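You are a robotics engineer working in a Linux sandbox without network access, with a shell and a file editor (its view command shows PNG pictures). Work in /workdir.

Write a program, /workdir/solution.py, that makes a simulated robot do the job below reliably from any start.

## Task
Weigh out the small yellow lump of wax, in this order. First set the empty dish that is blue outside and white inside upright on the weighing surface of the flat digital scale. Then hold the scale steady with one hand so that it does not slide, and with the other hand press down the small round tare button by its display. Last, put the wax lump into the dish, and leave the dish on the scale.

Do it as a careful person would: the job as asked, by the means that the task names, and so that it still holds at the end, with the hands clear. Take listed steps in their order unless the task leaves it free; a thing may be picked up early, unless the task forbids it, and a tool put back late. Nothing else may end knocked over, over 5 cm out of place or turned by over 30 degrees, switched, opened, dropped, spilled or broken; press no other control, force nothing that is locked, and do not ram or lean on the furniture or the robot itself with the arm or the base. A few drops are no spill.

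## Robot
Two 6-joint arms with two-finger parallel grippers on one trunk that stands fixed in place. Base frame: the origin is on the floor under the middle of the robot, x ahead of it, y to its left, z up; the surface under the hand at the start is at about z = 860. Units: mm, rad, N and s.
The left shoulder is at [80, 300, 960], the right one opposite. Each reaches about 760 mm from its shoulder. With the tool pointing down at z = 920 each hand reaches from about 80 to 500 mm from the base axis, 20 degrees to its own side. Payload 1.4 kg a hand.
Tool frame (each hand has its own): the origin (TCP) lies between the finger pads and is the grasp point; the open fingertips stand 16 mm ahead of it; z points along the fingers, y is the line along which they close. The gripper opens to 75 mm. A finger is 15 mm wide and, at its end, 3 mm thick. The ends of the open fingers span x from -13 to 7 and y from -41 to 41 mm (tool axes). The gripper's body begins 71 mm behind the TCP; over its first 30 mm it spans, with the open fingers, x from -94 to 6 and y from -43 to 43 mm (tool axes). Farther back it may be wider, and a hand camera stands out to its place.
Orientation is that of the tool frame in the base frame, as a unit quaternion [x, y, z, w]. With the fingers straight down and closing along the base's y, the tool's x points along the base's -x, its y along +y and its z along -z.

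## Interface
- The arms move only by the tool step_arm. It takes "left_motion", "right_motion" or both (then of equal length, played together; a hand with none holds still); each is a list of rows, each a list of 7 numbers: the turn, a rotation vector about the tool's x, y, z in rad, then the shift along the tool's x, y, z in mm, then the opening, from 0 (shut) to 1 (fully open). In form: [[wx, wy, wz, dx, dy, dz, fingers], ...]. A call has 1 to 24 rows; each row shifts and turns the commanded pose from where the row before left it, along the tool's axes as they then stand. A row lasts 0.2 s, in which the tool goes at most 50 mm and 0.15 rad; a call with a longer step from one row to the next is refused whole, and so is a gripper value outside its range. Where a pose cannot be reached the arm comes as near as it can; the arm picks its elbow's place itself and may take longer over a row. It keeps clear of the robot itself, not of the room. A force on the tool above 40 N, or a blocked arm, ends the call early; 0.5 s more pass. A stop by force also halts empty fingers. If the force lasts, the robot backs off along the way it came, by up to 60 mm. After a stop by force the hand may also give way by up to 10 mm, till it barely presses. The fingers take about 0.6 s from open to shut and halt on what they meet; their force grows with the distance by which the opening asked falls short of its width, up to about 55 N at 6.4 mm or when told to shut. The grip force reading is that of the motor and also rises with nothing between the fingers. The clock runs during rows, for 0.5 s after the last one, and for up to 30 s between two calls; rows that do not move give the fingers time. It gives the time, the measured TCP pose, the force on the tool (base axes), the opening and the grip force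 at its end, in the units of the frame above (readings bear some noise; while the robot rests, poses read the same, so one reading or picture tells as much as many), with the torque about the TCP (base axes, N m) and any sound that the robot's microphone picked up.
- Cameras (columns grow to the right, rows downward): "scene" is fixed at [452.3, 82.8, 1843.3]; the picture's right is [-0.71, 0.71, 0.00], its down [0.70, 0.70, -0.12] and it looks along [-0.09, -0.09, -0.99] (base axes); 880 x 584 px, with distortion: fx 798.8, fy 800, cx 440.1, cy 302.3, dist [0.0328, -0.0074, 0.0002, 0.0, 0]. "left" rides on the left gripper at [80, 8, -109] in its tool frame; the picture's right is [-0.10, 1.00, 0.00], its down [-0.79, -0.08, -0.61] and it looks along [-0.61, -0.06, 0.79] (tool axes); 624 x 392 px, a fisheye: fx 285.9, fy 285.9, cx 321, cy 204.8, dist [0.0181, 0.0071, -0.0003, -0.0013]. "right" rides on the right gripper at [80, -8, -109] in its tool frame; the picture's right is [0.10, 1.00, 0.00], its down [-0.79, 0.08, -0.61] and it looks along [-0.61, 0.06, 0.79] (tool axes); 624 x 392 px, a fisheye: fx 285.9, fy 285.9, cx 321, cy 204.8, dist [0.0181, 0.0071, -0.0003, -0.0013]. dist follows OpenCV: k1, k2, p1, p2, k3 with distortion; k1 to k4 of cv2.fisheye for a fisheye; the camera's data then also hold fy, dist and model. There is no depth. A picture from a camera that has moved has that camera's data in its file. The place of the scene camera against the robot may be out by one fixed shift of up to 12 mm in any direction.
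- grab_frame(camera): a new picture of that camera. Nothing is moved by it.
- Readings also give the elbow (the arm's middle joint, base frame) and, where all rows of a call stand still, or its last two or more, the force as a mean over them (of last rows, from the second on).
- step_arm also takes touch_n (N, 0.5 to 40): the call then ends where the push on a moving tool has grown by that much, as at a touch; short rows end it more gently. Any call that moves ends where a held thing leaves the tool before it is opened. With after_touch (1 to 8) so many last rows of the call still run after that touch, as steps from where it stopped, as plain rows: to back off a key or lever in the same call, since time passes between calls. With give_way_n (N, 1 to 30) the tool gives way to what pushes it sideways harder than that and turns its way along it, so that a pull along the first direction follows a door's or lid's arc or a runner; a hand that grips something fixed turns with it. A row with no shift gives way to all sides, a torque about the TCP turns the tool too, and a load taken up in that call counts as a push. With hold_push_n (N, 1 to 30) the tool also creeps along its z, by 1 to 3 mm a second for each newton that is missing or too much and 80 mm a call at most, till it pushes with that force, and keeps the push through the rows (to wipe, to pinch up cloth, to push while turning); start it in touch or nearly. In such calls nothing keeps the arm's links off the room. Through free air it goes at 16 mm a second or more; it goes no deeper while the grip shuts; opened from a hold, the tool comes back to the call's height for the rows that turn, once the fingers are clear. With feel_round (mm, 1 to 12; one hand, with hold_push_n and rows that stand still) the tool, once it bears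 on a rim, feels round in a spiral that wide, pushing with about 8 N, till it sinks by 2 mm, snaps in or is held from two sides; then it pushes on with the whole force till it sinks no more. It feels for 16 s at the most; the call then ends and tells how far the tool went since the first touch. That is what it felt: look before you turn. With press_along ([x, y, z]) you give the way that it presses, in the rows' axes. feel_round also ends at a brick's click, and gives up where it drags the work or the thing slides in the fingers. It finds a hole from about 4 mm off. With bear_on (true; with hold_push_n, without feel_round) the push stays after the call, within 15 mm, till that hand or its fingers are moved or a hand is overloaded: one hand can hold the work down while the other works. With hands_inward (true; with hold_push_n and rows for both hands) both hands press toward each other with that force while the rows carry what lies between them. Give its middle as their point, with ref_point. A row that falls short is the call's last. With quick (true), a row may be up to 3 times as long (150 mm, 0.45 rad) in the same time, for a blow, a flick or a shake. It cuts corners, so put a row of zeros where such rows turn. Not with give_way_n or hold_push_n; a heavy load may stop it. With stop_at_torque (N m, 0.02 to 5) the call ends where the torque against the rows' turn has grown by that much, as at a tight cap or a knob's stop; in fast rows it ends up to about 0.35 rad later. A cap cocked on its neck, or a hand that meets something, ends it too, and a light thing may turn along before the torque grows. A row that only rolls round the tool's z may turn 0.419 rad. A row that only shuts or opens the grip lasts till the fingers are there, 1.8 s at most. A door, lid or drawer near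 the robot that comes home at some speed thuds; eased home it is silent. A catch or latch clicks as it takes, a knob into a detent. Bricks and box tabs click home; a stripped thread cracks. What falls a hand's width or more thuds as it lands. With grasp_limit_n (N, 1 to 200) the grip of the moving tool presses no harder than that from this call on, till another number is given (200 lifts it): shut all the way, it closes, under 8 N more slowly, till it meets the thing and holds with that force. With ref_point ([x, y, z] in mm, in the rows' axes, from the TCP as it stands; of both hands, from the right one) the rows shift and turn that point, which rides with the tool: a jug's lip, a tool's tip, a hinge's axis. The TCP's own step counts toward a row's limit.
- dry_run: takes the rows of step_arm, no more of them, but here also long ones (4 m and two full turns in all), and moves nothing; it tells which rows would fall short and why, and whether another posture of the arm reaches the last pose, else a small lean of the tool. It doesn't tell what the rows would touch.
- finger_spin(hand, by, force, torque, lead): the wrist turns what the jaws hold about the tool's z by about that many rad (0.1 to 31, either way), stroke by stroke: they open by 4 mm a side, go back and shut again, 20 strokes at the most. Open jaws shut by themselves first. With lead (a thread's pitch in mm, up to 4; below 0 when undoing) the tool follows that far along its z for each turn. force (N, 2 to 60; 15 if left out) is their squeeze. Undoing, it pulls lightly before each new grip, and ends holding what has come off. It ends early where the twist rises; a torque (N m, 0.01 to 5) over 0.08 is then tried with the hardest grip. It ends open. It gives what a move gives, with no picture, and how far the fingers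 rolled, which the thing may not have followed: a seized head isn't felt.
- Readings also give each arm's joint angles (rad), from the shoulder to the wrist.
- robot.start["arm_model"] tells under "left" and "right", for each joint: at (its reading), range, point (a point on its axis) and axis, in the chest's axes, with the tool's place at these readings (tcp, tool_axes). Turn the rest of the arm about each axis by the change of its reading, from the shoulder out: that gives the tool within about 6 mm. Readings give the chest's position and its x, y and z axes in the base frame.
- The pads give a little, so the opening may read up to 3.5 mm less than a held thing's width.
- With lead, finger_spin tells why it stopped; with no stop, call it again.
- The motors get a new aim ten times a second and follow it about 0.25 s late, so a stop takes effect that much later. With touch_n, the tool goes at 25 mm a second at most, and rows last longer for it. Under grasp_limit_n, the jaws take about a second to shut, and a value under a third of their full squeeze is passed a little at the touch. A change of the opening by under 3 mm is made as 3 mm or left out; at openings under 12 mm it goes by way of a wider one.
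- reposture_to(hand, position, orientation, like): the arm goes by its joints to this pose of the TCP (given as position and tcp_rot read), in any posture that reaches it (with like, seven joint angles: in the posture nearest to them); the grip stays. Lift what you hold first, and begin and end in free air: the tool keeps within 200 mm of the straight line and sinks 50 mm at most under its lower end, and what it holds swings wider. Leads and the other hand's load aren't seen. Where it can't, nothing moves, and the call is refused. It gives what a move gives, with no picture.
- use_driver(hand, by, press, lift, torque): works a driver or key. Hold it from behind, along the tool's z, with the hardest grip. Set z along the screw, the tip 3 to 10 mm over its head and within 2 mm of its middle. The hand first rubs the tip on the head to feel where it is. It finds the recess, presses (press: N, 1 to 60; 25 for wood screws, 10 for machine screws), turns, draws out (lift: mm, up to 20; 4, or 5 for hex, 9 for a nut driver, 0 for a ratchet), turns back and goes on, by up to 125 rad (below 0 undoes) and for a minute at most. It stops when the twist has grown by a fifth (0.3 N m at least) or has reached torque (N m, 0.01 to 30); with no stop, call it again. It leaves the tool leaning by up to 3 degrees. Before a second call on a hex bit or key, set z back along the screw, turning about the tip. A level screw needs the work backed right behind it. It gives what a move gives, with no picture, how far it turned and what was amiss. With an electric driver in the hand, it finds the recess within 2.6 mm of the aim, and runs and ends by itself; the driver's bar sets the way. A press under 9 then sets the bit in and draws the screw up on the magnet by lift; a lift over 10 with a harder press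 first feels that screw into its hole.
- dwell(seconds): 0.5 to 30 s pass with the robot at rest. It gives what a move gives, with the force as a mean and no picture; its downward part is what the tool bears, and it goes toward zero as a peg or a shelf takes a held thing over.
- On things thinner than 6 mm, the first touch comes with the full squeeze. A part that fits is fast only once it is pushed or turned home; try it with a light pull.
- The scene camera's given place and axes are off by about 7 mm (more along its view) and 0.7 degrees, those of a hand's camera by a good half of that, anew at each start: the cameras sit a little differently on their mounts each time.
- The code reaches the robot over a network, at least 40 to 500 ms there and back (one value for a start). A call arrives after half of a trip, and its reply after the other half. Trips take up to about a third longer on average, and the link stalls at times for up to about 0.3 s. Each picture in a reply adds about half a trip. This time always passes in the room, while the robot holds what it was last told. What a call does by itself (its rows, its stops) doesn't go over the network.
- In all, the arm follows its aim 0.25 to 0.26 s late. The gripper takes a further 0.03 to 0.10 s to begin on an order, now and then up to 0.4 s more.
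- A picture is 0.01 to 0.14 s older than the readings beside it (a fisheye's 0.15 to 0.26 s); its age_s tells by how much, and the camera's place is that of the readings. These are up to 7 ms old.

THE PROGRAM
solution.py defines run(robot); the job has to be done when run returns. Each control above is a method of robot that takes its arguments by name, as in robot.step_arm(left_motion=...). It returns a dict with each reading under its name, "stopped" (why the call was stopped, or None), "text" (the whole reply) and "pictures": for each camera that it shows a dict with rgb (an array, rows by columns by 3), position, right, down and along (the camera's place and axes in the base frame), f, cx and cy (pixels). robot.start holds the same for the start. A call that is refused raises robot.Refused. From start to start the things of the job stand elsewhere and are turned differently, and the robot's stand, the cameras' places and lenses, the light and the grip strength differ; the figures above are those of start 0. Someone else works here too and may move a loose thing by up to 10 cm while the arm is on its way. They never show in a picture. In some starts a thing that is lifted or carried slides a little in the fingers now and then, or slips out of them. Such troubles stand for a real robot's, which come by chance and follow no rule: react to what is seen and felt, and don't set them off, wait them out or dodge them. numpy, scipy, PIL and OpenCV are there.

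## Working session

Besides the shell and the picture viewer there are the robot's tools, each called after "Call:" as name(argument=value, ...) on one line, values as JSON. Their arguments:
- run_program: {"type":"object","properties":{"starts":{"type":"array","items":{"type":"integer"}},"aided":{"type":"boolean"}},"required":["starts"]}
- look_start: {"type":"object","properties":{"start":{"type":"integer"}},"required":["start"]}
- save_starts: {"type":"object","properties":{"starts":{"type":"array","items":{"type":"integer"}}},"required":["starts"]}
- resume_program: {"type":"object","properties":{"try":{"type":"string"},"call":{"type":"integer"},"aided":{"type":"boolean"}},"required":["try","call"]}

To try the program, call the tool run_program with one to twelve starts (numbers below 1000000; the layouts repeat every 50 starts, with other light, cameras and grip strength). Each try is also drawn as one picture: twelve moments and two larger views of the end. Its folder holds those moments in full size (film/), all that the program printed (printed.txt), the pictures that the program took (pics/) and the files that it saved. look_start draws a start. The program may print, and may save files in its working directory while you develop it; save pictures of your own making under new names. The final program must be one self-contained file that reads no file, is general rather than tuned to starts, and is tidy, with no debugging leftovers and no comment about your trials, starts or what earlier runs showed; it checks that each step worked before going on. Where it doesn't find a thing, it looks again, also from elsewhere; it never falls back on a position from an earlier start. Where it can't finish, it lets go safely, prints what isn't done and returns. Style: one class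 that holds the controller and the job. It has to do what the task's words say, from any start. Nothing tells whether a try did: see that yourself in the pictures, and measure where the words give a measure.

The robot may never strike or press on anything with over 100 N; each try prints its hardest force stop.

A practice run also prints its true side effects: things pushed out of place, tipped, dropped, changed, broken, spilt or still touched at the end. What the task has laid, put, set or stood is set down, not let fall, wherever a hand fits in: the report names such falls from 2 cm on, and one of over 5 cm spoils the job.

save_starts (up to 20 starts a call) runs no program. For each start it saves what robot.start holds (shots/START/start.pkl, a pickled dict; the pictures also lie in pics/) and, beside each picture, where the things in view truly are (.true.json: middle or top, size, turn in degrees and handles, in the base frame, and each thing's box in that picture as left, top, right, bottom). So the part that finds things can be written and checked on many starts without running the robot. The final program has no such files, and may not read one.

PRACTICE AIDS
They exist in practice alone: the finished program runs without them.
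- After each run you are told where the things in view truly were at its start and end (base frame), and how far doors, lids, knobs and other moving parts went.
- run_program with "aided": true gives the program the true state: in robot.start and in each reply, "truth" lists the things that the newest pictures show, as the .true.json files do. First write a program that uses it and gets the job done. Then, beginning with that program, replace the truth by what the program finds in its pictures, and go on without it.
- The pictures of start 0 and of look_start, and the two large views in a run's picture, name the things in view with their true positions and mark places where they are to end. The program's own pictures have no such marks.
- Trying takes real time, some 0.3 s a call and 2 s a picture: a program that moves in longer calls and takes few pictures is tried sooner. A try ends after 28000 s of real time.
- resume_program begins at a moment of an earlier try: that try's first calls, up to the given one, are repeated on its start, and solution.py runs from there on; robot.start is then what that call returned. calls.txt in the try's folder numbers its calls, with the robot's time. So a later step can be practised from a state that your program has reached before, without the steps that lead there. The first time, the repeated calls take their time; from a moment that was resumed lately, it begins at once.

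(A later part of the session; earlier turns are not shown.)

```bash
cd /workdir; cat dev/core.py
```

```text
"""Weigh out a lump of wax: dish on the scale, tare with the scale held, wax into the dish.

The scene camera gives the rough layout. Every grasp and press is aimed with the hand's own
camera, relative to its fingertips, and heights are found by touch. Units: mm, rad, N.
"""
from itertools import product
from types import SimpleNamespace

import cv2
import numpy as np
from scipy import ndimage
from scipy.spatial.transform import Rotation

UP = np.array([0.0, 0.0, 1.0])
TABLE_Z = 860.0
FARTHEST = 800.0  # No hand gets at a thing farther ahead than this.
HANDS = {"left": 1, "right": -1}
BACKLASH = np.array([0.0025, 0.011, 0.007, 0.005, 0.004, 0.004])  # How far each joint trails, at 500 mm reach.
LOOKOUTS = [(560, -380), (560, 260), (560, -220), (560, 100), (560, -60), (440, -380), (440, 260), (640, -140)]
STEPS = ["set the dish on the scale", "tare the scale while holding it", "put the wax into the dish"]

# The scale, in its own frame: origin in the middle of the glass, y away from the display.
SCALE_HALF = np.array([85.0, 110.0])
SCALE_HEIGHT = 18.0
SCALE_CORNER = 20.0
GLASS = 5.0
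DISPLAY = np.array([0.0, -86.0, 0.0])
DISPLAY_HALF = np.array([30.0, 12.0])
BUTTON = np.array([55.0, -86.0, 3.0])
BUTTON_RADIUS = 9.0
PAN = np.array([0.0, 18.0, 0.0])
HOLD = np.array([-57.0, -82.0, 0.0])  # Beside the display, where a push is not weighed.
ZERO_WIDTH = (23.0, 35.0)  # The width of "0 g" on the display; the dish's weight has a digit more.

DISH_RADIUS = 40.6
DISH_HEIGHT = 30.0
DISH_DEPTH = 22.5
WALL_SLOPE = 26.0  # Degrees from the vertical, just under the rim.
WAX_HEIGHT = 10.0

# The hand, in the tool frame. A finger's y counts outward from its pad.
FINGERTIP = np.array([[6.0, 0.0, 15.0], [-5.0, 0.0, 15.0]])
PINCH = np.array([-0.5, 0.0, 10.0])
RIM_GRIP = np.array([-8.0, 0.0, -4.0])
FINGER_END = np.array([[-23, 0, -8], [-16, 0, 3], [-5, 0, 14.5], [6, 0.6, 15], [6, 2.6, 15], [6, 4.9, 1], [6, 7, -12]])
FINGER = np.array([[7, -1, 16], [7, 4, 16], [7, 9, -12], [7, 25, -52], [7, 25, -68], [7, -1, -68],
                   [-6, -1, 16], [-18, -1, 3], [-62, -1, -55]], float)
FINGER_BALLS = np.array([[0, 2, 8, 9], [-6, 3, -10, 15], [-18, 8, -42, 28]], float)
BODY_BALLS = np.array([[-18, -32, -86, 27], [-18, 32, -86, 27], [-70, -32, -86, 27], [-70, 32, -86, 27],
                       [-45, 0, -125, 38], [35, 0, -115, 20], [86, 0, -117, 25]], float)


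# ---------------------------------------------------------------- geometry and kinematics

def turn(vector):
    return Rotation.from_rotvec(vector).as_matrix()


def turn_of(matrix):
    return Rotation.from_matrix(matrix).as_rotvec()


def length(vector):
    return np.linalg.norm(vector, axis=-1)


def unit(vector):
    return vector / length(vector)[..., None]


def apart(a, b):
    """Distance as seen from above."""
    return length((a - b)[..., :2])


def spot_on(thing, point):
    return thing.at + point @ turn(thing.yaw * UP).T


def beyond_scale(scale, points):
    """How far the points lie outside the scale's outline, as seen from above."""
    local = (points - scale.at) @ turn(scale.yaw * UP)
    return length(np.maximum(np.abs(local[..., :2]) - SCALE_HALF, 0))


def on_pan(dish, scale, within):
    return apart(dish.at, spot_on(scale, PAN)) < within


def read_arm(start, hand):
    model = start["arm_model"][hand]
    chest, chest_axes = np.array(start["chest position"]), np.array(start["chest axes"])
    used = np.ptp(model["range"], axis=1) > 0
    limits = np.array(model["range"])[used] + [0.16, -0.16]  # The end stops may come sooner than the readings say.
    arm = SimpleNamespace(
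        used=used, zero=np.array(model["at"])[used], limits=limits,
        pivots=chest + np.array(model["point"])[used] @ chest_axes,
        hinges=unit(np.array(model["axis"])[used] @ chest_axes), tcp=chest + np.array(model["tcp"]) @ chest_axes,
        axes=Rotation.from_matrix((np.array(model["tool_axes"]) @ chest_axes).T).as_matrix())
    upper, fore = np.diff(arm.pivots[1:4], axis=0)
    bend = np.arctan2(np.cross(upper, fore) @ arm.hinges[2], upper @ fore)
    arm.limits[2, 0] = arm.zero[2] - bend + 0.4  # The elbow is never quite straightened.
    return arm


def forward(arm, joints):
    """Tool places and axes, and the joints' pivots and hinges, for rows of joint angles."""
    axes, origin = np.tile(np.eye(3), (len(joints), 1, 1)), np.zeros((len(joints), 3))
    pivots, hinges = [], []
    for pivot, hinge, angles in zip(arm.pivots, arm.hinges, (joints - arm.zero).T):
        pivots.append(origin + axes @ pivot)
        hinges.append(axes @ hinge)
        axes = axes @ turn(np.outer(angles, hinge))
        origin = pivots[-1] - axes @ pivot
    return origin + axes @ arm.tcp, axes @ arm.axes, np.stack(pivots, 1), np.stack(hinges, 1)


def inverse(arm, tcp, axes, lever=100.0):
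    """Joint angles that come nearest to each pose, and by how much they miss it (a radian counts as lever mm)."""
    joints = np.tile(arm.zero, (len(tcp), 1))
    for _ in range(40):
        at, turned, pivots, hinges = forward(arm, joints)
        error = np.c_[tcp - at, lever * turn_of(axes @ turned.transpose(0, 2, 1))]
        effect = np.concatenate([np.cross(hinges, at[:, None] - pivots), lever * hinges], 2)
        square = effect @ effect.transpose(0, 2, 1) + np.multiply.outer(100 + 200 * length(error), np.eye(6))
        pull = (effect @ error[..., None])[..., 0]
        low, high = np.maximum(arm.limits[:, 0] - joints, -0.4), np.minimum(arm.limits[:, 1] - joints, 0.4)
        step, stiff = np.zeros_like(joints), np.zeros_like(joints)
        for _ in range(3):  # A joint that would pass its bound is held there, and the others make up for it.
            step = np.linalg.solve(square + stiff[..., None] * np.eye(6), (pull + stiff * step)[..., None])[..., 0]
            stiff[(step < low) | (step > high)] = 1e9
            step = np.clip(step, low, high)
        joints += step
    return joints, length(error)


def arm_balls(arm, joints, gap):
    """Middles and radii of balls that cover fingers, gripper, camera, wrist and forearm."""
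    tcp, axes, pivots, hinges = forward(arm, joints)
    finger = FINGER_BALLS + [0, gap / 2, 0, 0]
    tool = np.vstack([finger, finger * [1, -1, 1, 1], BODY_BALLS])
    wrist = [pivots[:, 4] + hinges[:, 4] * along for along in (-45, 0, 30)]
    forearm = [pivots[:, 3] + (pivots[:, 2] - pivots[:, 3]) * share for share in (0, 0.25, 0.5)]
    middles = np.concatenate([tcp[:, None] + tool[:, :3] @ axes.transpose(0, 2, 1), np.stack(wrist + forearm, 1)], 1)
    return middles, np.r_[tool[:, 3], [40.0] * 6]


def tool_axes(heading, tilt, lean, roll):
    """Fingers down, tilted ahead along the heading, leant sideways and rolled; all in degrees."""
    angles = np.stack(np.broadcast_arrays(heading, -np.asarray(tilt), lean), -1)
    return (Rotation.from_euler("ZYX", angles, degrees=True).as_matrix() @ np.diag([-1.0, 1.0, -1.0])
            @ turn(np.multiply.outer(np.radians(roll), UP)))


def slant(axes):
    """By how much the fingers point away from straight down."""
    return np.arccos(np.clip(-axes[..., 2, 2], -1, 1))


def lowest_edge(axes):
    """Where the shut fingers, held so, first touch a level top: from the TCP, in base axes."""
    front = np.clip(0.5 - 2.5 * axes[..., 2, :1], 0, 1)
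    return (axes @ (FINGERTIP[1] + front * (FINGERTIP[0] - FINGERTIP[1]))[..., None])[..., 0]


def options(*choices):
    return np.array(list(product(*choices)), float).T


# ---------------------------------------------------------------- cameras

def make_view(picture):
    rgb = np.ascontiguousarray(picture["rgb"], np.uint8)
    r, g, b = cv2.split(np.log(rgb.astype(np.float32) + 40))
    axes = np.array([picture[name] for name in ("right", "down", "along")], float).T
    at = np.array(picture["position"], float)
    return SimpleNamespace(
        rgb=rgb, tones=cv2.merge([(r + g + b) / 3, g - (r + b) / 2, r - b]), free=np.ones(r.shape, np.uint8),
        at=at, axes=Rotation.from_matrix(axes).as_matrix(), tip=None,
        focal=np.array([picture["f"], picture.get("fy", picture["f"])]), dist=np.array(picture["dist"], float),
        middle=np.array([picture["cx"], picture["cy"]]), fisheye=picture["model"] == "fisheye")


def project(view, points):
    x, y, z = np.moveaxis((points - view.at) @ view.axes, -1, 0)
    d = view.dist
    if view.fisheye:
        r = np.hypot(x, y) + 1e-9
        t = np.minimum(np.arctan2(r, z), 1.6)
        k = t * np.polyval([d[3], d[2], d[1], d[0], 1], t * t) / r
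        flat = np.stack([x * k, y * k], -1)
    else:
        x, y = x / np.maximum(z, 1), y / np.maximum(z, 1)
        r2 = np.minimum(x * x + y * y, 1.5)
        k = np.polyval([d[4], d[1], d[0], 1], r2) + 2 * (d[2] * y + d[3] * x)
        flat = np.stack([x * k + d[3] * r2, y * k + d[2] * r2], -1)
    return flat * view.focal + view.middle


def rays(view, pixels):
    matrix = np.array([[view.focal[0], 0, view.middle[0]], [0, view.focal[1], view.middle[1]], [0, 0, 1]])
    undistort = cv2.fisheye.undistortPoints if view.fisheye else cv2.undistortPoints
    flat = undistort(np.asarray(pixels, float).reshape(-1, 1, 2), matrix, view.dist).reshape(-1, 2)
    return unit(np.c_[flat, np.ones(len(flat))]) @ view.axes.T


def at_height(view, point, z):
    """Where the line of sight through the point comes to height z."""
    return view.at + (point - view.at) * (z - view.at[2]) / (point[2] - view.at[2])


def sample(image, pixels, how=cv2.INTER_LINEAR):
    pixels = np.asarray(pixels, np.float32)
    grid = pixels[None] if pixels.ndim == 2 else pixels
    values = cv2.remap(image, grid, None, how, borderMode=cv2.BORDER_REPLICATE)
    return values[0] if pixels.ndim == 2 else values


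def seen(view, pixels):
    inside = ((pixels > 3) & (pixels < np.array(view.free.shape[::-1]) - 4)).all(-1)
    return inside & (sample(view.free, pixels, cv2.INTER_NEAREST) > 0)


def hide_fingers(view, tcp, axes, gap):
    for side in (-1, 1):
        corners = (FINGER + [0, gap / 2, 0]) * [1, side, 1]
        ends = np.array(list(product(corners, corners)))
        lines = ends[:, :1] + np.linspace(0, 1, 9)[:, None] * (ends[:, 1:] - ends[:, :1])
        cv2.polylines(view.free, list(np.round(project(view, tcp + lines @ axes.T)).astype(np.int32)), False, 0, 3)
    view.free[-50:] = 0
    view.free[:] = ~ndimage.binary_fill_holes(view.free == 0)


def finger_offset(view, corners):
    """By how many pixels the dark, grey end of a finger lies off its expected corners, and how clearly."""
    pixels = project(view, corners)
    along = np.diff(pixels, axis=0)
    out = unit(along[:, ::-1] * [1, -1])
    out = np.tile(out * np.sign(np.sum(out * (pixels[:-1] - pixels.mean(0)))), (5, 1)) * 1.5
    points = (pixels[:-1] + np.linspace(0.1, 0.9, 5)[:, None, None] * along).reshape(-1, 2)
    offsets = np.mgrid[-30:30:0.4, -30:30:0.4].reshape(2, -1).T
    log = cv2.GaussianBlur(np.log(view.rgb.astype(np.float32) + 15), (0, 0), 0.7)
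    light_and_warmth = cv2.merge([log.max(2), log[..., 0] - log[..., 2]])
    outside, inside = (sample(light_and_warmth, offsets[:, None] + points + step) for step in (out, -out))
    marks = np.mean(np.sqrt(np.maximum(outside - inside, 0).sum(-1)), 1)
    return offsets[marks.argmax()], marks.max()


def camera_shift(view, tcp, axes, gap):
    """By how much a hand camera's given place is out (tool axes), judged by the open fingertips."""
    sights, across = [], axes[:, 1] * gap
    for side in (-1, 1):
        offset, mark = finger_offset(view, tcp + ((FINGER_END + [0, gap / 2, 0]) * [1, side, 1]) @ axes.T)
        if mark < 0.4:
            return None
        sights.append(rays(view, project(view, tcp + axes @ FINGERTIP[0] + side * across / 2) + offset)[0])
    ranges = np.linalg.lstsq(np.c_[-sights[0], sights[1]], across, rcond=None)[0]
    miss = length(ranges[1] * sights[1] - ranges[0] * sights[0] - across)
    shift = FINGERTIP[0] - (view.at + ranges @ sights / 2 - tcp) @ axes
    return shift if miss < 1.8 and length(shift) < 22 else None


# ---------------------------------------------------------------- finding things

def steps(span, spacing):
    count = int(round(span / spacing))
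    return (np.arange(count) + 0.5) / max(count, 1)


def outline(middle, half, corner, spacing):
    """Points and outward normals round a rectangle with rounded corners."""
    points, normals = [], []
    inner = np.asarray(half, float) - corner
    for quarter, sign in enumerate(([1, 1], [-1, 1], [-1, -1], [1, -1])):
        out = np.array([np.cos(quarter * np.pi / 2), np.sin(quarter * np.pi / 2)])
        along = np.array([-out[1], out[0]])
        side = 2 * abs(along @ inner)
        for s in steps(side, spacing):
            points.append(out * (abs(out @ inner) + corner) + along * side * (s - 0.5))
            normals.append(out)
        for s in steps(corner * np.pi / 2, spacing):
            normals.append(out * np.cos(s * np.pi / 2) + along * np.sin(s * np.pi / 2))
            points.append(inner * sign + corner * normals[-1])
    zeros = np.zeros(len(points))
    return np.c_[points, zeros] + middle, np.c_[normals, zeros]


def edge_model(*parts):
    """Join (points, normals, sign) parts; sign 1 is brighter outside, -1 inside, 0 either."""
    return SimpleNamespace(points=np.vstack([p[0] for p in parts]), normals=np.vstack([p[1] for p in parts]),
                           sign=np.concatenate([np.broadcast_to(p[2], len(p[0])) for p in parts]))


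def scale_edges(eye):
    """The scale's edges as they show from eye (in the scale's frame)."""
    points, normals = outline(np.zeros(3), SCALE_HALF, SCALE_CORNER, 6)
    near = np.sum((eye - points) * normals, 1) > 0
    points[near, 2] -= GLASS
    return edge_model((points, normals, near.astype(int)), (*outline(DISPLAY, DISPLAY_HALF, 0, 3), -1),
                      (*outline(BUTTON, [BUTTON_RADIUS] * 2, BUTTON_RADIUS, 3.5), 0))


def dish_edges(eye):
    return edge_model((*outline(np.zeros(3), [DISH_RADIUS] * 2, DISH_RADIUS, 4), -1))


# A thing's place is the middle of its top. The weights are for brightness, greenness and warmth.
SCALE = SimpleNamespace(edges=scale_edges, contrast=np.diag([1.0, 1.5, 1.0]), brighter=np.array([1.0, 2.0, 0.0]),
                        height=SCALE_HEIGHT, yaws=np.radians(np.arange(-180, 180, 4.0)))
DISH = SimpleNamespace(edges=dish_edges, contrast=np.diag([0.25, 0.0, 1.0]), brighter=np.array([0.1, 0.0, 1.0]),
                       height=DISH_HEIGHT, yaws=np.zeros(1))


def edge_distances(tones, kind):
    """Distance to the nearest edge: 16 maps by the way it brightens, then 8 by direction alone."""
    fine = cv2.merge([cv2.GaussianBlur(c, (0, 0), s) for c, s in zip(cv2.split(tones), (0.8, 1.2, 1.2))])
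    gy, gx = np.gradient(fine, axis=(0, 1))
    cx, cy = gx @ kind.contrast, gy @ kind.contrast
    spread, skew = np.sum(cx * cx - cy * cy, -1), 2 * np.sum(cx * cy, -1)
    angle = np.arctan2(skew, spread) / 2
    angle += np.pi * (np.cos(angle) * (gx @ kind.brighter) + np.sin(angle) * (gy @ kind.brighter) < 0)
    size = np.hypot(spread, skew) ** 0.5
    size = np.minimum(size / np.clip(2 * np.median(size), 0.006, 0.017) * 100, 20000)
    edges = cv2.Canny((size * np.cos(angle)).astype(np.int16), (size * np.sin(angle)).astype(np.int16),
                      100, 170, L2gradient=True) > 0
    edges &= (size > 1.25 * cv2.GaussianBlur(size, (0, 0), 3)) | (size > 600)
    maps = [cv2.distanceTransform((~edges | (np.cos(angle - k * np.pi / 8) < 0.93)).astype(np.uint8), cv2.DIST_L2, 5)
            for k in range(16)]
    return np.array(maps + [np.minimum(maps[k], maps[k + 8]) for k in range(8)])


def edge_slots(outward, sign):
    """Which of the distance maps holds edges with these normals in the picture."""
    k = np.round(np.arctan2(outward[:, 1], outward[:, 0]) / (np.pi / 8)).astype(int)
    return np.where(sign == 0, 16 + k % 8, (k + 8 * (sign < 0)) % 16)


def sweep(view, kind, count, pitch=2.0):
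    """The likeliest places and turns of a thing anywhere on the table, best first."""
    x, y = np.meshgrid(np.arange(240, FARTHEST + 120, pitch), np.arange(-600, 600, pitch))
    places = np.stack([x, y, np.full_like(x, TABLE_Z + kind.height)], -1)
    pixels = project(view, places)
    match = np.maximum(1 - edge_distances(sample(view.tones, pixels), kind) / 2.5, 0)
    model = kind.edges(1000 * UP)
    pad = int(length(model.points).max() / pitch) + 2
    match = np.pad(np.where(seen(view, pixels), match, np.float32(0.15)), ((0, 0), (pad, pad), (pad, pad)))
    rows, columns = x.shape
    totals = []
    for yaw in kind.yaws:
        cells = np.round(model.points @ turn(yaw * UP).T / pitch).astype(int) + pad
        slots = edge_slots(model.normals @ turn(yaw * UP).T, model.sign)
        totals.append(sum(match[k, r:r + rows, c:c + columns] for k, (c, r, _) in zip(slots, cells)) / len(slots))
    total, turns = np.max(totals, 0), np.argmax(totals, 0)
    total[x > FARTHEST + 40] = 0
    if view.tip is not None:  # A hand's camera shows far things too flat to tell them apart.
        total[apart(places, view.at) > 2.2 * (view.at[2] - TABLE_Z - kind.height)] = 0
    peaks = map(tuple, np.argwhere((total == ndimage.maximum_filter(total, 21)) & (total > 0.2)))
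    best = sorted(peaks, key=lambda peak: -total[peak])[:count]
    return [SimpleNamespace(at=places[peak], yaw=kind.yaws[turns[peak]]) for peak in best]


def evolve(score, crowd, size, rounds, random):
    """Improve the best of a crowd of guesses by differential evolution; best first."""
    marks = score(crowd)
    order = np.argsort(-marks)[:size]
    crowd, marks = crowd[order], marks[order]
    for _ in range(rounds):
        a, b, c = random.integers(size, size=(3, size))
        trial = crowd + random.uniform(0.2, 0.8, (size, 1)) * (crowd[a] - crowd[b])
        trial += random.uniform(0, 0.6, (size, 1)) * (crowd[np.argsort(-marks)[c // 5]] - crowd)
        new = score(trial)
        crowd[new > marks] = trial[new > marks]
        marks = np.maximum(marks, new)
    return crowd[np.argsort(-marks)], marks.max()


def fit(view, kind, guess):
    """Lay a thing's edges on the picture near a guess.

    A hand truly leans by some degrees against its readings. That lean about the fingertips is
    fitted too and taken out, so the result tells where the thing lies from the fingertips.
    """
    pivot = guess.at if view.tip is None else view.tip
    spread = np.array([3, 3, 5, 0.01, 0.01, 0.03] if view.tip is None else [14, 14, 8, 0.04, 0.04, 0.05])
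    spread[5] *= len(kind.yaws) > 1
    model = kind.edges((view.at - guess.at) @ turn(guess.yaw * UP))
    maps = edge_distances(view.tones, kind)
    stack = maps.reshape(-1, maps.shape[2])

    def pixels(crowd, points):
        x = crowd * spread
        level = points @ turn(np.outer(guess.yaw + x[:, 5], UP)).transpose(0, 2, 1)
        level += (guess.at - pivot + x[:, :3])[:, None]
        return project(view, pivot + level @ turn(x[:, 3:] * [1, 1, 0]).transpose(0, 2, 1))

    def slots_at(member):
        here, along, out = (pixels(member[None], model.points + step)[0]
                            for step in (0, np.cross(UP, model.normals), model.normals))
        across = (along - here)[:, ::-1] * [1, -1]
        return edge_slots(across * np.sign(np.sum(across * (out - here), 1))[:, None], model.sign)

    def gaps(crowd):
        where = pixels(crowd, model.points)
        return sample(stack, where + np.outer(slots, [0, maps.shape[1]])), seen(view, where)

    def score(crowd):
        gap, visible = gaps(crowd)
        return np.where(visible, np.maximum(1 - gap / reach, 0), 0.3).mean(1) - 0.003 * np.sum(crowd ** 2, 1)

    random = np.random.default_rng(0)
    results = []
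    for _ in range(1 if view.tip is None else 3):
        crowd, slots = random.normal(size=(1500, 6)), slots_at(np.zeros(6))
        for reach, size, rounds in ((12, 250, 10), (7, 150, 14), (4, 80, 16), (2.5, 40, 30)):
            crowd, mark = evolve(score, crowd, size, rounds, random)
            slots = slots_at(crowd[0]) if reach <= 4 else slots
        results.append((mark, crowd[:1], slots))
    mark, best, slots = max(results, key=lambda result: result[0])
    gap, visible = gaps(best)
    x = best[0] * spread
    return SimpleNamespace(at=guess.at + x[:3], yaw=guess.yaw + x[5], mark=mark,
                           share=np.sum((gap < 1.5) & visible) / max(visible.sum(), 0.45 * visible.size),
                           pixels=lambda points: pixels(best, points)[0])


def balanced(view):
    """The picture's logarithmic colours, with the pale table as zero."""
    log = np.log(cv2.GaussianBlur(view.rgb.astype(np.float32), (0, 0), 0.8) + 12)
    unclipped = log[view.rgb.max(2) < 252]
    return log - np.median(unclipped[unclipped[:, 2] >= np.percentile(unclipped[:, 2], 85)], 0)


def has_dish_colours(view, dish):
    """White inside, and some blue on the rim or the outer wall."""
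    colours = balanced(view)

    def on_rings(*rings):
        pixels = dish.pixels(np.vstack([outline(z * UP, [r, r], r, 3)[0] for r, z in rings]))
        return sample(colours, pixels)[seen(view, pixels)]

    inside, outside = on_rings((16, 0), (24, 0), (30, 0)), on_rings((41.5, 0), (43, 0), (41, -4), (39, -9))
    if len(inside) < 20 or len(outside) < 20:
        return False
    r, g, b = np.median(inside, 0)
    white = g > -1.0 and 0.0 < r - b < 0.35 and abs(g - (r + b) / 2) < 0.1
    return white and r - b - np.percentile(outside[:, 0] - outside[:, 2], 5) > 0.15


def support(view, scale, point, height):
    """The height of what a thing so high, seen at this point, stands on: the scale or the table."""
    glass = TABLE_Z + SCALE_HEIGHT
    return glass if scale and beyond_scale(scale, at_height(view, point, glass + height)) == 0 else TABLE_Z


def settled(view, kind, thing, scale=None):
    """The thing, moved along the line of sight until it stands on its support."""
    thing.at = at_height(view, thing.at, support(view, scale, thing.at, kind.height) + kind.height)
    return thing


def find(view, kind, guess=None, scale=None):
    """The scale or the dish: near the guess if it is clearly there, else wherever the picture shows it."""
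    def fits(guesses, share):
        things = [fit(view, kind, each) for each in guesses]
        return [thing for thing in things if thing.share > share and (kind is SCALE or has_dish_colours(view, thing))]

    things = fits([guess], 0.55) if guess else []
    if not things or things[0].share < 0.75:
        guesses = [settled(view, kind, each, scale) for each in sweep(view, kind, 3)]
        things += fits(guesses, 0.5 if kind is DISH and view.tip is None else 0.65)
    return max(things, key=lambda thing: thing.mark, default=None)


def find_wax(view, z, near, within):
    """The yellow blob of the lump's size nearest to a place, taken to have its middle at height z."""
    r, g, b = cv2.split(balanced(view))
    yellow, hue = np.minimum(r, g + 0.05) - b, (r - g) / np.maximum(r - b, 0.01)
    labels, _ = ndimage.label(ndimage.binary_fill_holes((yellow > 0.2) & (hue < 0.3)))
    circle = outline(np.zeros(3), [1, 1], 1, 0.25)[0][:, :2]
    lumps = []
    for label, box in enumerate(ndimage.find_objects(labels), 1):
        rows, columns = np.argwhere(labels[box] == label).T + [[box[0].start], [box[1].start]]
        if len(rows) < 20 or np.median(yellow[rows, columns]) < 0.26 or np.median(hue[rows, columns]) > 0.24:
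            continue
        middle = np.array([columns.mean(), rows.mean()])
        sight = rays(view, middle)[0]
        at = at_height(view, view.at + sight, z)
        size = 4 * np.sqrt(np.abs(np.linalg.eigvalsh(np.cov(columns, rows)))) * length(at - view.at) / view.focal[0]
        around = sample(r - b, middle + circle * 2 * np.sqrt(len(rows) / np.pi))
        if sight[2] < 0 and size[0] > 7 and 11 < size[1] < 28 and np.percentile(around, 65) < 0.28:
            lumps.append(SimpleNamespace(at=at, yaw=0.0))
    lumps = [lump for lump in lumps if apart(lump.at, near) < within and lump.at[0] < FARTHEST]
    return min(lumps, key=lambda lump: apart(lump.at, near), default=None)


def text_width(view, scale):
    """How wide the writing on the display is, or None if it cannot be made out."""
    x, y = np.meshgrid(np.arange(-27.5, 28, 0.5), np.arange(-7.5, 8, 0.5))
    pixels = scale.pixels(DISPLAY + np.stack([x, y, 0 * x], -1).reshape(-1, 3)).reshape(*x.shape, 2)
    if seen(view, pixels).mean() < 0.97:
        return None
    face = cv2.GaussianBlur(sample(view.rgb.astype(np.float32).mean(2), pixels), (0, 0), 1)
    ink = np.sort(1 - face / np.maximum(ndimage.grey_closing(face, (31, 25)), 1), 0)[-10:].mean(0)
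    width = np.ptp(x[0, ink >= 0.5 * ink.max()])
    return width if ink.max() > 0.15 and width > ZERO_WIDTH[0] else None
```

```bash
cd /workdir; cat dev/job.py
```

```text
# ---------------------------------------------------------------- the robot

class Weigher:
    """Moves both arms and does the job. A step that goes wrong raises RuntimeError and is tried anew."""

    def __init__(self, robot):
        self.robot = robot
        self.reading = robot.start
        self.arms = {hand: read_arm(robot.start, hand) for hand in HANDS}
        self.opening = dict.fromkeys(HANDS, 1.0)
        self.lag = {hand: np.zeros(6) for hand in HANDS}
        self.shift = dict.fromkeys(HANDS)
        self.load = dict.fromkeys(HANDS)
        self.scale = self.dish = self.wax = self.display = None
        self.pressed = False
        self.press_force = 5
        self.leeway = 22.0
        for hand in HANDS:
            self.hand_view(hand, robot.start["pictures"][hand])

    # Readings and moves

    def pose(self, hand):
        return (np.array(self.reading[f"{hand}_position"], float),
                Rotation.from_quat(self.reading[f"{hand}_tcp_rot"]).as_matrix())

    def joints(self, hand):
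        return np.array(self.reading[f"{hand}_joint angles"])[self.arms[hand].used]

    def gap(self, hand):
        return self.reading[f"{hand}_finger_gap"]

    def fingertip(self, hand):
        tcp, axes = self.pose(hand)
        return tcp + axes @ FINGERTIP[0]

    def play(self, hand, rows, **settings):
        """Play the rows; gives False if they were cut short because a held thing settled in the fingers."""
        rows = [[*map(float, row), self.opening[hand]] for row in rows]
        for first in range(0, len(rows), 24):
            self.reading = self.robot.step_arm(**{f"{hand}_motion": rows[first:first + 24]}, **settings)
            stop = self.reading["stopped"]
            if stop and "held thing" in stop and self.gap(hand) > 1:
                return False
            if stop:
                raise RuntimeError(f"the {hand} hand was stopped ({stop})")
        return True

    def grip(self, hand, gap, **settings):
        self.opening[hand] = min(gap / 75, 1.0)
        self.play(hand, np.zeros((4, 6)), **settings)

    def trail(self, hand, change, tcp):
        """Note how the joints trail their command after turning by that much; the shoulder does so more far out."""
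        most = BACKLASH * [1, apart(tcp, self.arms[hand].pivots[0]) / 500, 1, 1, 1, 1]
        self.lag[hand] = np.clip(self.lag[hand] + 6 * change, -most, most)
        return self.lag[hand]

    def way(self, hand, tcp, axes, shares):
        """Poses along the straight line to a pose, with the tool turning as its joints can turn it."""
        arm = self.arms[hand]
        here, turned = self.pose(hand)
        first, last = inverse(arm, np.array([here, tcp]), np.array([turned, axes]), lever=40.0)[0]
        return here + np.outer(shares, tcp - here), forward(arm, first + np.outer(shares, last - first))[1]

    def rows_to(self, hand, tcp, axes, pace):
        """Rows for a straight, eased move, kept within the arm's reach and led by the joints' backlash."""
        arm = self.arms[hand]
        here, turned = self.pose(hand)
        _, frames = self.way(hand, tcp, axes, np.linspace(0, 1, 9))
        twist = length(turn_of(frames[:-1].transpose(0, 2, 1) @ frames[1:])).sum()
        count = int(max(length(tcp - here) / pace, twist / 0.1) * 1.4) + 2
        line, frames = self.way(hand, tcp, axes, (1 - np.cos(np.linspace(0, np.pi, count + 1))) / 2)
        joints, _ = inverse(arm, line, frames, lever=40.0)
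        if length(forward(arm, joints)[0] - line).max() > 12:
            raise RuntimeError(f"the way leads out of the {hand} arm's reach")
        lag = self.lag[hand]
        leads = [self.trail(hand, change, place) - lag for change, place in zip(np.diff(joints, axis=0), line[1:])]
        places, frames = forward(arm, joints[1:] + leads)[:2]
        back = np.concatenate([[turned], frames[:-1]]).transpose(0, 2, 1)
        turns = turn_of(back @ frames)
        shifts = (back @ np.diff(places, axis=0, prepend=[here])[..., None])[..., 0]
        turns *= 0.14 / np.maximum(length(turns), 0.14)[:, None]
        shifts *= 48 / np.maximum(length(shifts), 48)[:, None]
        return np.vstack([np.c_[turns, shifts], np.zeros(6)])

    def move(self, hand, tcp, axes=None, within=12.0, pace=30.0):
        """Go to a pose, and make up for the soft joints until the readings are near it."""
        axes = self.pose(hand)[1] if axes is None else axes
        for _ in range(4):
            self.play(hand, self.rows_to(hand, tcp, axes, pace))
            here = self.pose(hand)[0]
            if apart(here, tcp) < within and abs(here[2] - tcp[2]) < max(within, 6):
                return
        if length(here - tcp) > within + 12:
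            raise RuntimeError(f"the {hand} hand does not get to its place")

    def rise(self, hand, height, within=6.0):
        self.move(hand, self.pose(hand)[0] + height * UP, within=within, pace=15.0)

    def bear_down(self, hand, force, expected, way=-UP, **settings):
        """Sink onto what lies about the expected distance along the way, and push on it."""
        (start, axes), joints = self.pose(hand), self.joints(hand)
        rows, along = np.zeros((10 + int(expected / 3), 6)), [float(part) for part in way @ axes]
        for _ in range(2):
            if self.play(hand, rows, hold_push_n=force, press_along=along, **settings):
                break
        self.trail(hand, self.joints(hand) - joints, start)
        if (self.pose(hand)[0] - start) @ way > expected + 22:
            raise RuntimeError(f"the {hand} hand found nothing under it")

    def park(self, hand):
        """Lift the hand clear and take it to its side of the table, out of the scene camera's way."""
        tcp, axes = self.pose(hand)
        side = np.array([300.0, 520.0 * HANDS[hand], TABLE_Z + 105])
        if apart(tcp, side) > 30:
            if tcp[2] < TABLE_Z + 85:
                self.move(hand, tcp + (TABLE_Z + 95 - tcp[2]) * (UP + axes[:, 2] / axes[2, 2]) / 2)
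            self.move(hand, side, tool_axes(40 * HANDS[hand], 12, 0, 0))

    # Choosing postures

    def heading(self, hand, spot):
        x, y, _ = spot - self.arms[hand].pivots[0]
        return np.degrees(np.arctan2(y, x))

    def room(self, balls, radii):
        """Free space round each ball: to the table, and to the scale and the dish."""
        z = balls[..., 2]
        things = np.full(z.shape, np.inf)
        if self.scale:
            things = np.hypot(beyond_scale(self.scale, balls), np.maximum(z - TABLE_Z - SCALE_HEIGHT, 0))
        if self.dish:
            over = np.maximum(z - self.dish.at[2], 0)
            things = np.minimum(things, np.hypot(np.maximum(apart(balls, self.dish.at) - DISH_RADIUS, 0), over))
        return z - TABLE_Z - radii, things - radii

    def postures(self, hand, tcp, axes, gap=0.0, cost=0.0, free_fingers=False):
        """Rate poses: within reach with some to spare, upright, with a steep view and room for the hand."""
        arm = self.arms[hand]
        joints, miss = inverse(arm, tcp, axes)
        _, spare = inverse(arm, tcp + 15 * UP + 8 * unit((tcp - arm.pivots[0]) * [1, 1, 0]), axes)
        balls, radii = arm_balls(arm, joints, gap)
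        table, things = self.room(balls, radii)
        fingers = 2 * len(FINGER_BALLS)
        room = np.c_[table[:, fingers:], things[:, 0 if free_fingers else fingers:]]
        sight = np.degrees(np.arccos(np.clip(axes[:, 2] @ unit(BODY_BALLS[-1, :3] - FINGERTIP[0]), -1, 1)))
        cost = (cost + 20 * miss + 4 * spare + 4 * np.abs(joints - self.joints(hand))[:, 4:].sum(1)
                + np.maximum(np.degrees(slant(axes)) - 15, 0) + 0.6 * np.maximum(sight - 30, 0)
                + 3 * np.maximum(22 - room.min(1), 0))
        return [SimpleNamespace(tcp=tcp[i], axes=axes[i], balls=balls[i], radii=radii, cost=cost[i])
                for i in np.argsort(cost)]

    def rim_posture(self, hand, rim, slack=(0,)):
        """One finger inside the dish's near wall and one outside; the dish may stand nearer by the slack."""
        swing, tilt, nearer = options(range(-30, 31, 10), np.arange(WALL_SLOPE, 59, 2), slack)
        heading = self.heading(hand, rim) + swing
        ahead = turn(np.outer(np.radians(heading), UP))[:, :, 0]
        axes = tool_axes(heading, tilt, 0, 90 * HANDS[hand])
        tcp = rim - ahead * (DISH_RADIUS + nearer[:, None]) - axes @ RIM_GRIP
        return self.postures(hand, tcp, axes, 42, 0.3 * nearer + 0.1 * abs(swing))[0]

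    def pinch_posture(self, hand, ground, gap, in_dish=False):
        """Both fingertips on the ground, on either side of a place. Tilted ahead, less of the pads comes low."""
        swing, tilt = options(range(-120, 121, 10), range(0 if in_dish else -24, 47, 3))
        axes = tool_axes(self.heading(hand, ground) + swing, tilt, 0, 0)
        tcp = ground - (axes @ PINCH) * [1, 1, 0] - np.outer((axes[:, 2] @ FINGERTIP.T).min(1), UP)
        return self.postures(hand, tcp, axes, gap, 0.3 * np.maximum(tilt, 0), free_fingers=not in_dish)[0]

    def poke_postures(self, hand, spot, short=0.0):
        """The shut fingers' lowest edge on a place, or pointing at it from so far short of it."""
        tilt, lean, roll = options(range(10, 46, 5), range(-30, 31, 10), range(-90, 91, 30))
        axes = tool_axes(self.heading(hand, spot), tilt, lean, roll)
        return self.postures(hand, spot - lowest_edge(axes) - short * axes[:, :, 2], axes)

    def two_hand_postures(self, holder, presser):
        """Postures for holding the scale and pressing its button that keep the hands well apart."""
        holds = self.poke_postures(holder, spot_on(self.scale, HOLD))[:120]
        presses = self.poke_postures(presser, spot_on(self.scale, BUTTON))[:120]
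        others = np.array([[press.balls + rise * UP for rise in (0, 30, 60)] for press in presses])
        pairs = []
        for hold in holds:
            between = length(others[..., None, :] - hold.balls) - hold.radii - hold.radii[:, None]
            crowding = 4 * np.maximum(40 - between.min((1, 2, 3)), 0)
            costs = 0.7 * hold.cost + crowding + [press.cost for press in presses]
            pairs.append((costs.min(), hold, presses[costs.argmin()]))
        return min(pairs, key=lambda pair: pair[0])[1:]

    # Looking

    def hand_view(self, hand, picture):
        view = make_view(picture)
        tcp, axes = self.pose(hand)
        if self.shift[hand] is None and self.gap(hand) > 35:
            self.shift[hand] = camera_shift(view, tcp, axes, self.gap(hand))
        if self.shift[hand] is not None:
            view.at += axes @ self.shift[hand]
        hide_fingers(view, tcp, axes, self.gap(hand))
        view.tip = self.fingertip(hand)
        return view

    def look(self, camera):
        picture = self.robot.grab_frame(camera=camera)["pictures"][camera]
        view = self.hand_view(camera, picture) if camera in HANDS else make_view(picture)
        for hand in HANDS.keys() - {camera}:
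            balls, radii = arm_balls(self.arms[hand], self.joints(hand)[None], self.gap(hand))
            for ball, radius in zip(balls[0], radii):
                if (ball - view.at) @ view.axes[:, 2] > 0:
                    size = radius * view.focal[0] / max(length(ball - view.at), radius)
                    cv2.circle(view.free, tuple(int(p) for p in project(view, ball)), int(size), 0, -1)
        return view

    def peek(self, x, y):
        """Point the nearer hand at a place from well above it, for a picture."""
        hand = "left" if y > 0 else "right"
        posture = self.poke_postures(hand, np.array([x, y, TABLE_Z + 20]), short=140.0)[0]
        self.grip(hand, 75)
        self.move(hand, posture.tcp, posture.axes)
        view = self.look(hand)
        self.park(hand)
        return view

    def views(self):
        """The scene camera's view, then the hands' views: first of the scale's parts, then of all the table."""
        yield self.look("scene")
        lookouts, parts = list(LOOKOUTS), [PAN, DISPLAY]
        while lookouts:
            yield self.peek(*(spot_on(self.scale, parts.pop(0))[:2] if self.scale and parts else lookouts.pop(0)))

    def see_wax(self, view):
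        wax = find_wax(view, TABLE_Z + 20, self.scale.at if self.scale else np.array([550.0, -100.0, TABLE_Z]), 420)
        if wax:
            wax.in_dish = self.dish and apart(at_height(view, wax.at, self.dish.at[2]), self.dish.at) < DISH_RADIUS - 4
            wax.ground = (self.dish.at[2] - DISH_DEPTH if wax.in_dish
                          else support(view, self.scale, wax.at, WAX_HEIGHT / 2))
            wax.at = at_height(view, wax.at, wax.ground + WAX_HEIGHT / 2)
        return wax

    def survey(self, *wanted):
        """Find everything afresh, looking from more places until the wanted things have been seen."""
        self.scale = self.dish = self.wax = self.display = None
        for view in self.views():
            scale = find(view, SCALE, self.scale)
            if scale:
                self.scale, self.display = settled(view, SCALE, scale), text_width(view, scale) or self.display
            dish = find(view, DISH, self.dish, self.scale)
            if dish:
                self.dish = settled(view, DISH, dish, self.scale)
            self.wax = self.see_wax(view) or self.wax
            missing = [name for name in wanted if getattr(self, name) is None]
            if not missing:
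                return
        raise RuntimeError(f"cannot see the {' or the '.join(missing)}")

    def locate(self, view, kind, guess):
        thing = find(view, kind, guess, self.scale if kind is DISH else None)
        if thing is None or apart(thing.at, guess.at) > 140:
            raise RuntimeError(f"the hand cannot see the {'scale' if kind is SCALE else 'dish'}")
        return thing

    def locate_wax(self, view, guess, z):
        wax = find_wax(view, z, guess.at, 160)
        if wax is None:
            raise RuntimeError("the hand cannot see the wax")
        return wax

    def locate_scale_with_dish(self, view, guess):
        scale = self.locate(view, SCALE, guess)
        expected = spot_on(scale, (self.dish.at - self.scale.at) @ turn(self.scale.yaw * UP))
        dish = find(view, DISH, SimpleNamespace(at=expected, yaw=0.0), scale)
        strayed = dish and apart(dish.at, expected) < 130 and not on_pan(dish, scale, within=46.0)
        if strayed or apart(scale.at, self.scale.at) > 55:
            raise RuntimeError("the scale or the dish was moved")
        return scale

    def close_in(self, hand, thing, plan, locate):
        """Hover over a thing and look, then again from lower down; gives the posture for where it is."""
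        def hover(height):
            back = posture.axes[:, 2] / posture.axes[2, 2]
            self.move(hand, posture.tcp + height * back, posture.axes, within=8.0)
            found = locate(self.look(hand), thing)
            return found, found.at - thing.at

        posture = plan(thing)
        for _ in range(3):
            thing, change = hover(70)
            steady = length(change[:2]) < 35
            if steady:  # Then the change is the scene camera's error, which all things share.
                for known in filter(None, (self.scale, self.dish, self.wax)):
                    known.at = known.at + change * [1, 1, 0]
            before, posture = posture, plan(thing)
            if steady and length(turn_of(posture.axes.T @ before.axes)) < 0.6:
                thing, change = hover(30)
                posture.tcp = posture.tcp + change
                if length(change[:2]) < 25:
                    return thing, posture
                break
        raise RuntimeError("a thing was moved as the hand came near")

    # Handling

    def take(self, hand, name, force, widths):
        self.grip(hand, 0, grasp_limit_n=force)
        if not widths[0] < self.gap(hand) < widths[1]:
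            self.grip(hand, self.gap(hand) + 20)
            raise RuntimeError(f"the {hand} hand missed the {name}")
        tcp, axes = self.pose(hand)
        self.load[hand] = SimpleNamespace(name=name, thinnest=widths[0], tcp=tcp, axes=axes)

    def holds(self, hand):
        return self.load[hand] and self.gap(hand) > self.load[hand].thinnest

    def carry(self, hand, tcp, axes=None, within=8.0):
        """Go in short stages, which keeps a low load at its height, and make sure that it is still there."""
        here, turned = self.pose(hand)
        shares = np.linspace(0, 1, int(apart(here, tcp) / 70) + 2)[1:]
        for share, place, frame in zip(shares, *self.way(hand, tcp, turned if axes is None else axes, shares)):
            self.move(hand, place, frame, within if share == 1 else 8.0, pace=16.0)
            if not self.holds(hand):
                raise RuntimeError(f"the {self.load[hand].name} slipped out of the {hand} hand")

    def set_down(self, hand, drop):
        self.bear_down(hand, 1, drop)
        self.grip(hand, self.gap(hand) + 15)
        self.load[hand] = None

    def withdraw(self):
        """Put back whatever is still held, and take both hands away."""
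        for hand in sorted(HANDS, key=lambda hand: -self.pose(hand)[0][2]):
            if self.holds(hand):
                self.grip(hand, 0)
            if self.holds(hand):
                origin = self.load[hand]
                self.carry(hand, np.r_[origin.tcp[:2], self.pose(hand)[0][2]], origin.axes)
                self.carry(hand, origin.tcp + 15 * UP)
                self.set_down(hand, 15)
            self.load[hand] = None
            self.park(hand)

    # The job

    def take_dish(self, hand):
        """Slide the fingers over the dish's wall till the outer one meets the ground, check, and shut them."""
        self.grip(hand, 42)
        dish, posture = self.close_in(hand, self.dish, lambda dish: self.rim_posture(hand, dish.at),
                                      lambda view, dish: self.locate(view, DISH, dish))
        along = posture.axes[:, 2]
        self.move(hand, posture.tcp - 22 * along, posture.axes, within=3.0)
        self.bear_down(hand, 1, 26, way=along)
        rim = self.locate(self.look(hand), DISH, dish).at - DISH_RADIUS * unit(along * [1, 1, 0])
        tcp, axes = self.pose(hand)
        if np.abs((rim - tcp) @ axes - RIM_GRIP).max() > 16:
            raise RuntimeError("the dish's wall is not between the fingers")
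        self.take(hand, "dish", 12, (1, 20))

    def place_dish(self):
        def onto_pan(hand, scale):
            return self.rim_posture(hand, spot_on(scale, PAN) + DISH_HEIGHT * UP, slack=(0, 8, 16))

        hand = min(HANDS, key=lambda hand: self.rim_posture(hand, self.dish.at).cost + onto_pan(hand, self.scale).cost)
        self.take_dish(hand)

        (tcp, axes), scale = self.pose(hand), self.scale
        dip = DISH_RADIUS * max(slant(axes) - slant(onto_pan(hand, scale).axes), 0)
        tcp = tcp + (TABLE_Z + SCALE_HEIGHT + DISH_HEIGHT + 20 + dip - self.dish.at[2]) * UP
        self.carry(hand, tcp, within=4.0)
        for _ in range(4):
            posture = onto_pan(hand, scale)
            self.carry(hand, np.r_[posture.tcp[:2], tcp[2]], posture.axes)
            before, scale = scale, self.locate(self.look(hand), SCALE, scale)
            if apart(scale.at, before.at) < 8:
                self.leeway = min(self.leeway + 6, 38)
                return self.set_down(hand, 20 + dip)
        raise RuntimeError("the dish does not come over the weighing surface")

    def poke(self, hand, axes, point, scale, force, **settings):
        """Push the shut fingers on a point of the scale; gives the scale as this hand saw it."""
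        def plan(scale):
            return SimpleNamespace(tcp=spot_on(scale, point) - lowest_edge(axes), axes=axes)

        self.grip(hand, 0, grasp_limit_n=25)
        scale, _ = self.close_in(hand, scale, plan, self.locate_scale_with_dish)
        self.move(hand, plan(scale).tcp + 12 * UP, axes, within=2.5, pace=10.0)
        self.bear_down(hand, force, 12, **settings)
        return scale

    def tare(self):
        holder, presser = HANDS if spot_on(self.scale, HOLD)[1] > spot_on(self.scale, BUTTON)[1] else reversed(HANDS)
        hold, press = self.two_hand_postures(holder, presser)
        scale = self.poke(holder, hold.axes, HOLD, self.scale, 6, bear_on=True)
        scale.at[2] = self.scale.at[2]
        self.poke(presser, press.axes, BUTTON, scale, self.press_force)
        self.pressed = True
        self.press_force = min(self.press_force + 2, 11)
        self.rise(presser, 30)
        self.robot.dwell(seconds=1.0)

    def take_wax(self, hand):
        """Set the fingertips down round the lump, check from there that it lies between the pads, and pinch it."""
        ground = self.wax.ground
        self.grip(hand, 40)
        wax, posture = self.close_in(hand, self.wax, lambda wax: self.pinch_posture(hand, np.r_[wax.at[:2], ground], 40),
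                                     lambda view, wax: self.locate_wax(view, wax, ground + WAX_HEIGHT / 2))
        over = posture.tcp + 16 * UP
        for allowed in (2.5, 2.5, 3.0, 3.5, 4.0):
            self.move(hand, over, posture.axes, within=2.5, pace=10.0)
            over = self.pose(hand)[0]
            self.bear_down(hand, 1, 16)
            self.grip(hand, 27)
            tcp, axes = self.pose(hand)
            wax = self.locate_wax(self.look(hand), wax, tcp[2] + min(FINGERTIP @ axes[2]))
            off = (wax.at - tcp - axes @ PINCH) * [1, 1, 0]
            if abs(np.cross(off, axes[:, 1])[2]) < allowed and abs(off @ axes[:, 1]) < 5:
                self.take(hand, "wax", 8, (8, 24))
                self.carry(hand, tcp + 12 * UP)
                return self.grip(hand, 0)
            if length(off) > 30:
                break
            over = np.r_[(over + off)[:2], tcp[2] + 14]
            self.grip(hand, 40)
            self.rise(hand, 14)
        raise RuntimeError("the wax is not between the fingers")

    def place_wax(self):
        def into_dish(hand):
            return self.pinch_posture(hand, self.dish.at - DISH_DEPTH * UP, 20, in_dish=True)

        hand = min(HANDS, key=lambda hand: self.pinch_posture(hand, self.wax.at, 40).cost + into_dish(hand).cost)
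        self.take_wax(hand)

        tcp = self.load[hand].tcp + (TABLE_Z + SCALE_HEIGHT + 18 - self.wax.ground) * UP
        self.carry(hand, tcp, within=4.0)
        posture = into_dish(hand)
        way = (posture.tcp - tcp) * [1, 1, 0]
        tcp = tcp + unit(way) * max(length(way) - 85, 0)
        self.carry(hand, tcp, posture.axes)
        self.carry(hand, tcp + DISH_HEIGHT * UP, posture.axes, within=6.0)
        dish = self.dish
        for looks in range(4):
            view = self.look(hand)
            before, dish = dish, self.locate(view, DISH, dish)
            scale = find(view, SCALE, self.scale)
            if scale and not on_pan(dish, scale, within=46.0):
                raise RuntimeError("the dish was moved")
            posture.tcp = posture.tcp + dish.at - before.at
            if looks and apart(dish.at, before.at) < 10:
                self.carry(hand, posture.tcp + 13 * UP, posture.axes, within=4.0)
                return self.set_down(hand, 13)
            self.carry(hand, posture.tcp + (DISH_DEPTH + 16) * UP, posture.axes, within=6.0)
        raise RuntimeError("the wax does not come over the dish")

    def steps_done(self):
        """How many of the steps hold, as the cameras show it now."""
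        self.survey("scale", "dish", *(("display", "wax") if self.pressed else ()))
        filled = self.pressed and self.wax.in_dish
        if not on_pan(self.dish, self.scale, within=48.0 if filled else 38.0 if self.pressed else self.leeway):
            self.pressed = filled
            return 0
        if filled:
            return 3
        return 2 if self.pressed and self.display < ZERO_WIDTH[1] else 1

    def run(self):
        done, troubles = 0, 0
        for rounds_left in reversed(range(22)):
            try:
                self.withdraw()
                for hand in HANDS:
                    if self.shift[hand] is None:
                        self.peek(560, 250 * HANDS[hand])
                done = self.steps_done()
                if done == len(STEPS) or troubles > 9 or not rounds_left:
                    break
                (self.place_dish, self.tare, self.place_wax)[done]()
            except (RuntimeError, self.robot.Refused) as trouble:
                print(f"Trouble: {trouble}.")
                troubles += 1
                if troubles > 12:
                    break
        print("Not done: " + "; ".join(STEPS[done:]) + "." if STEPS[done:] else "The wax is weighed out.")


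def run(robot):
    Weigher(robot).run()
```

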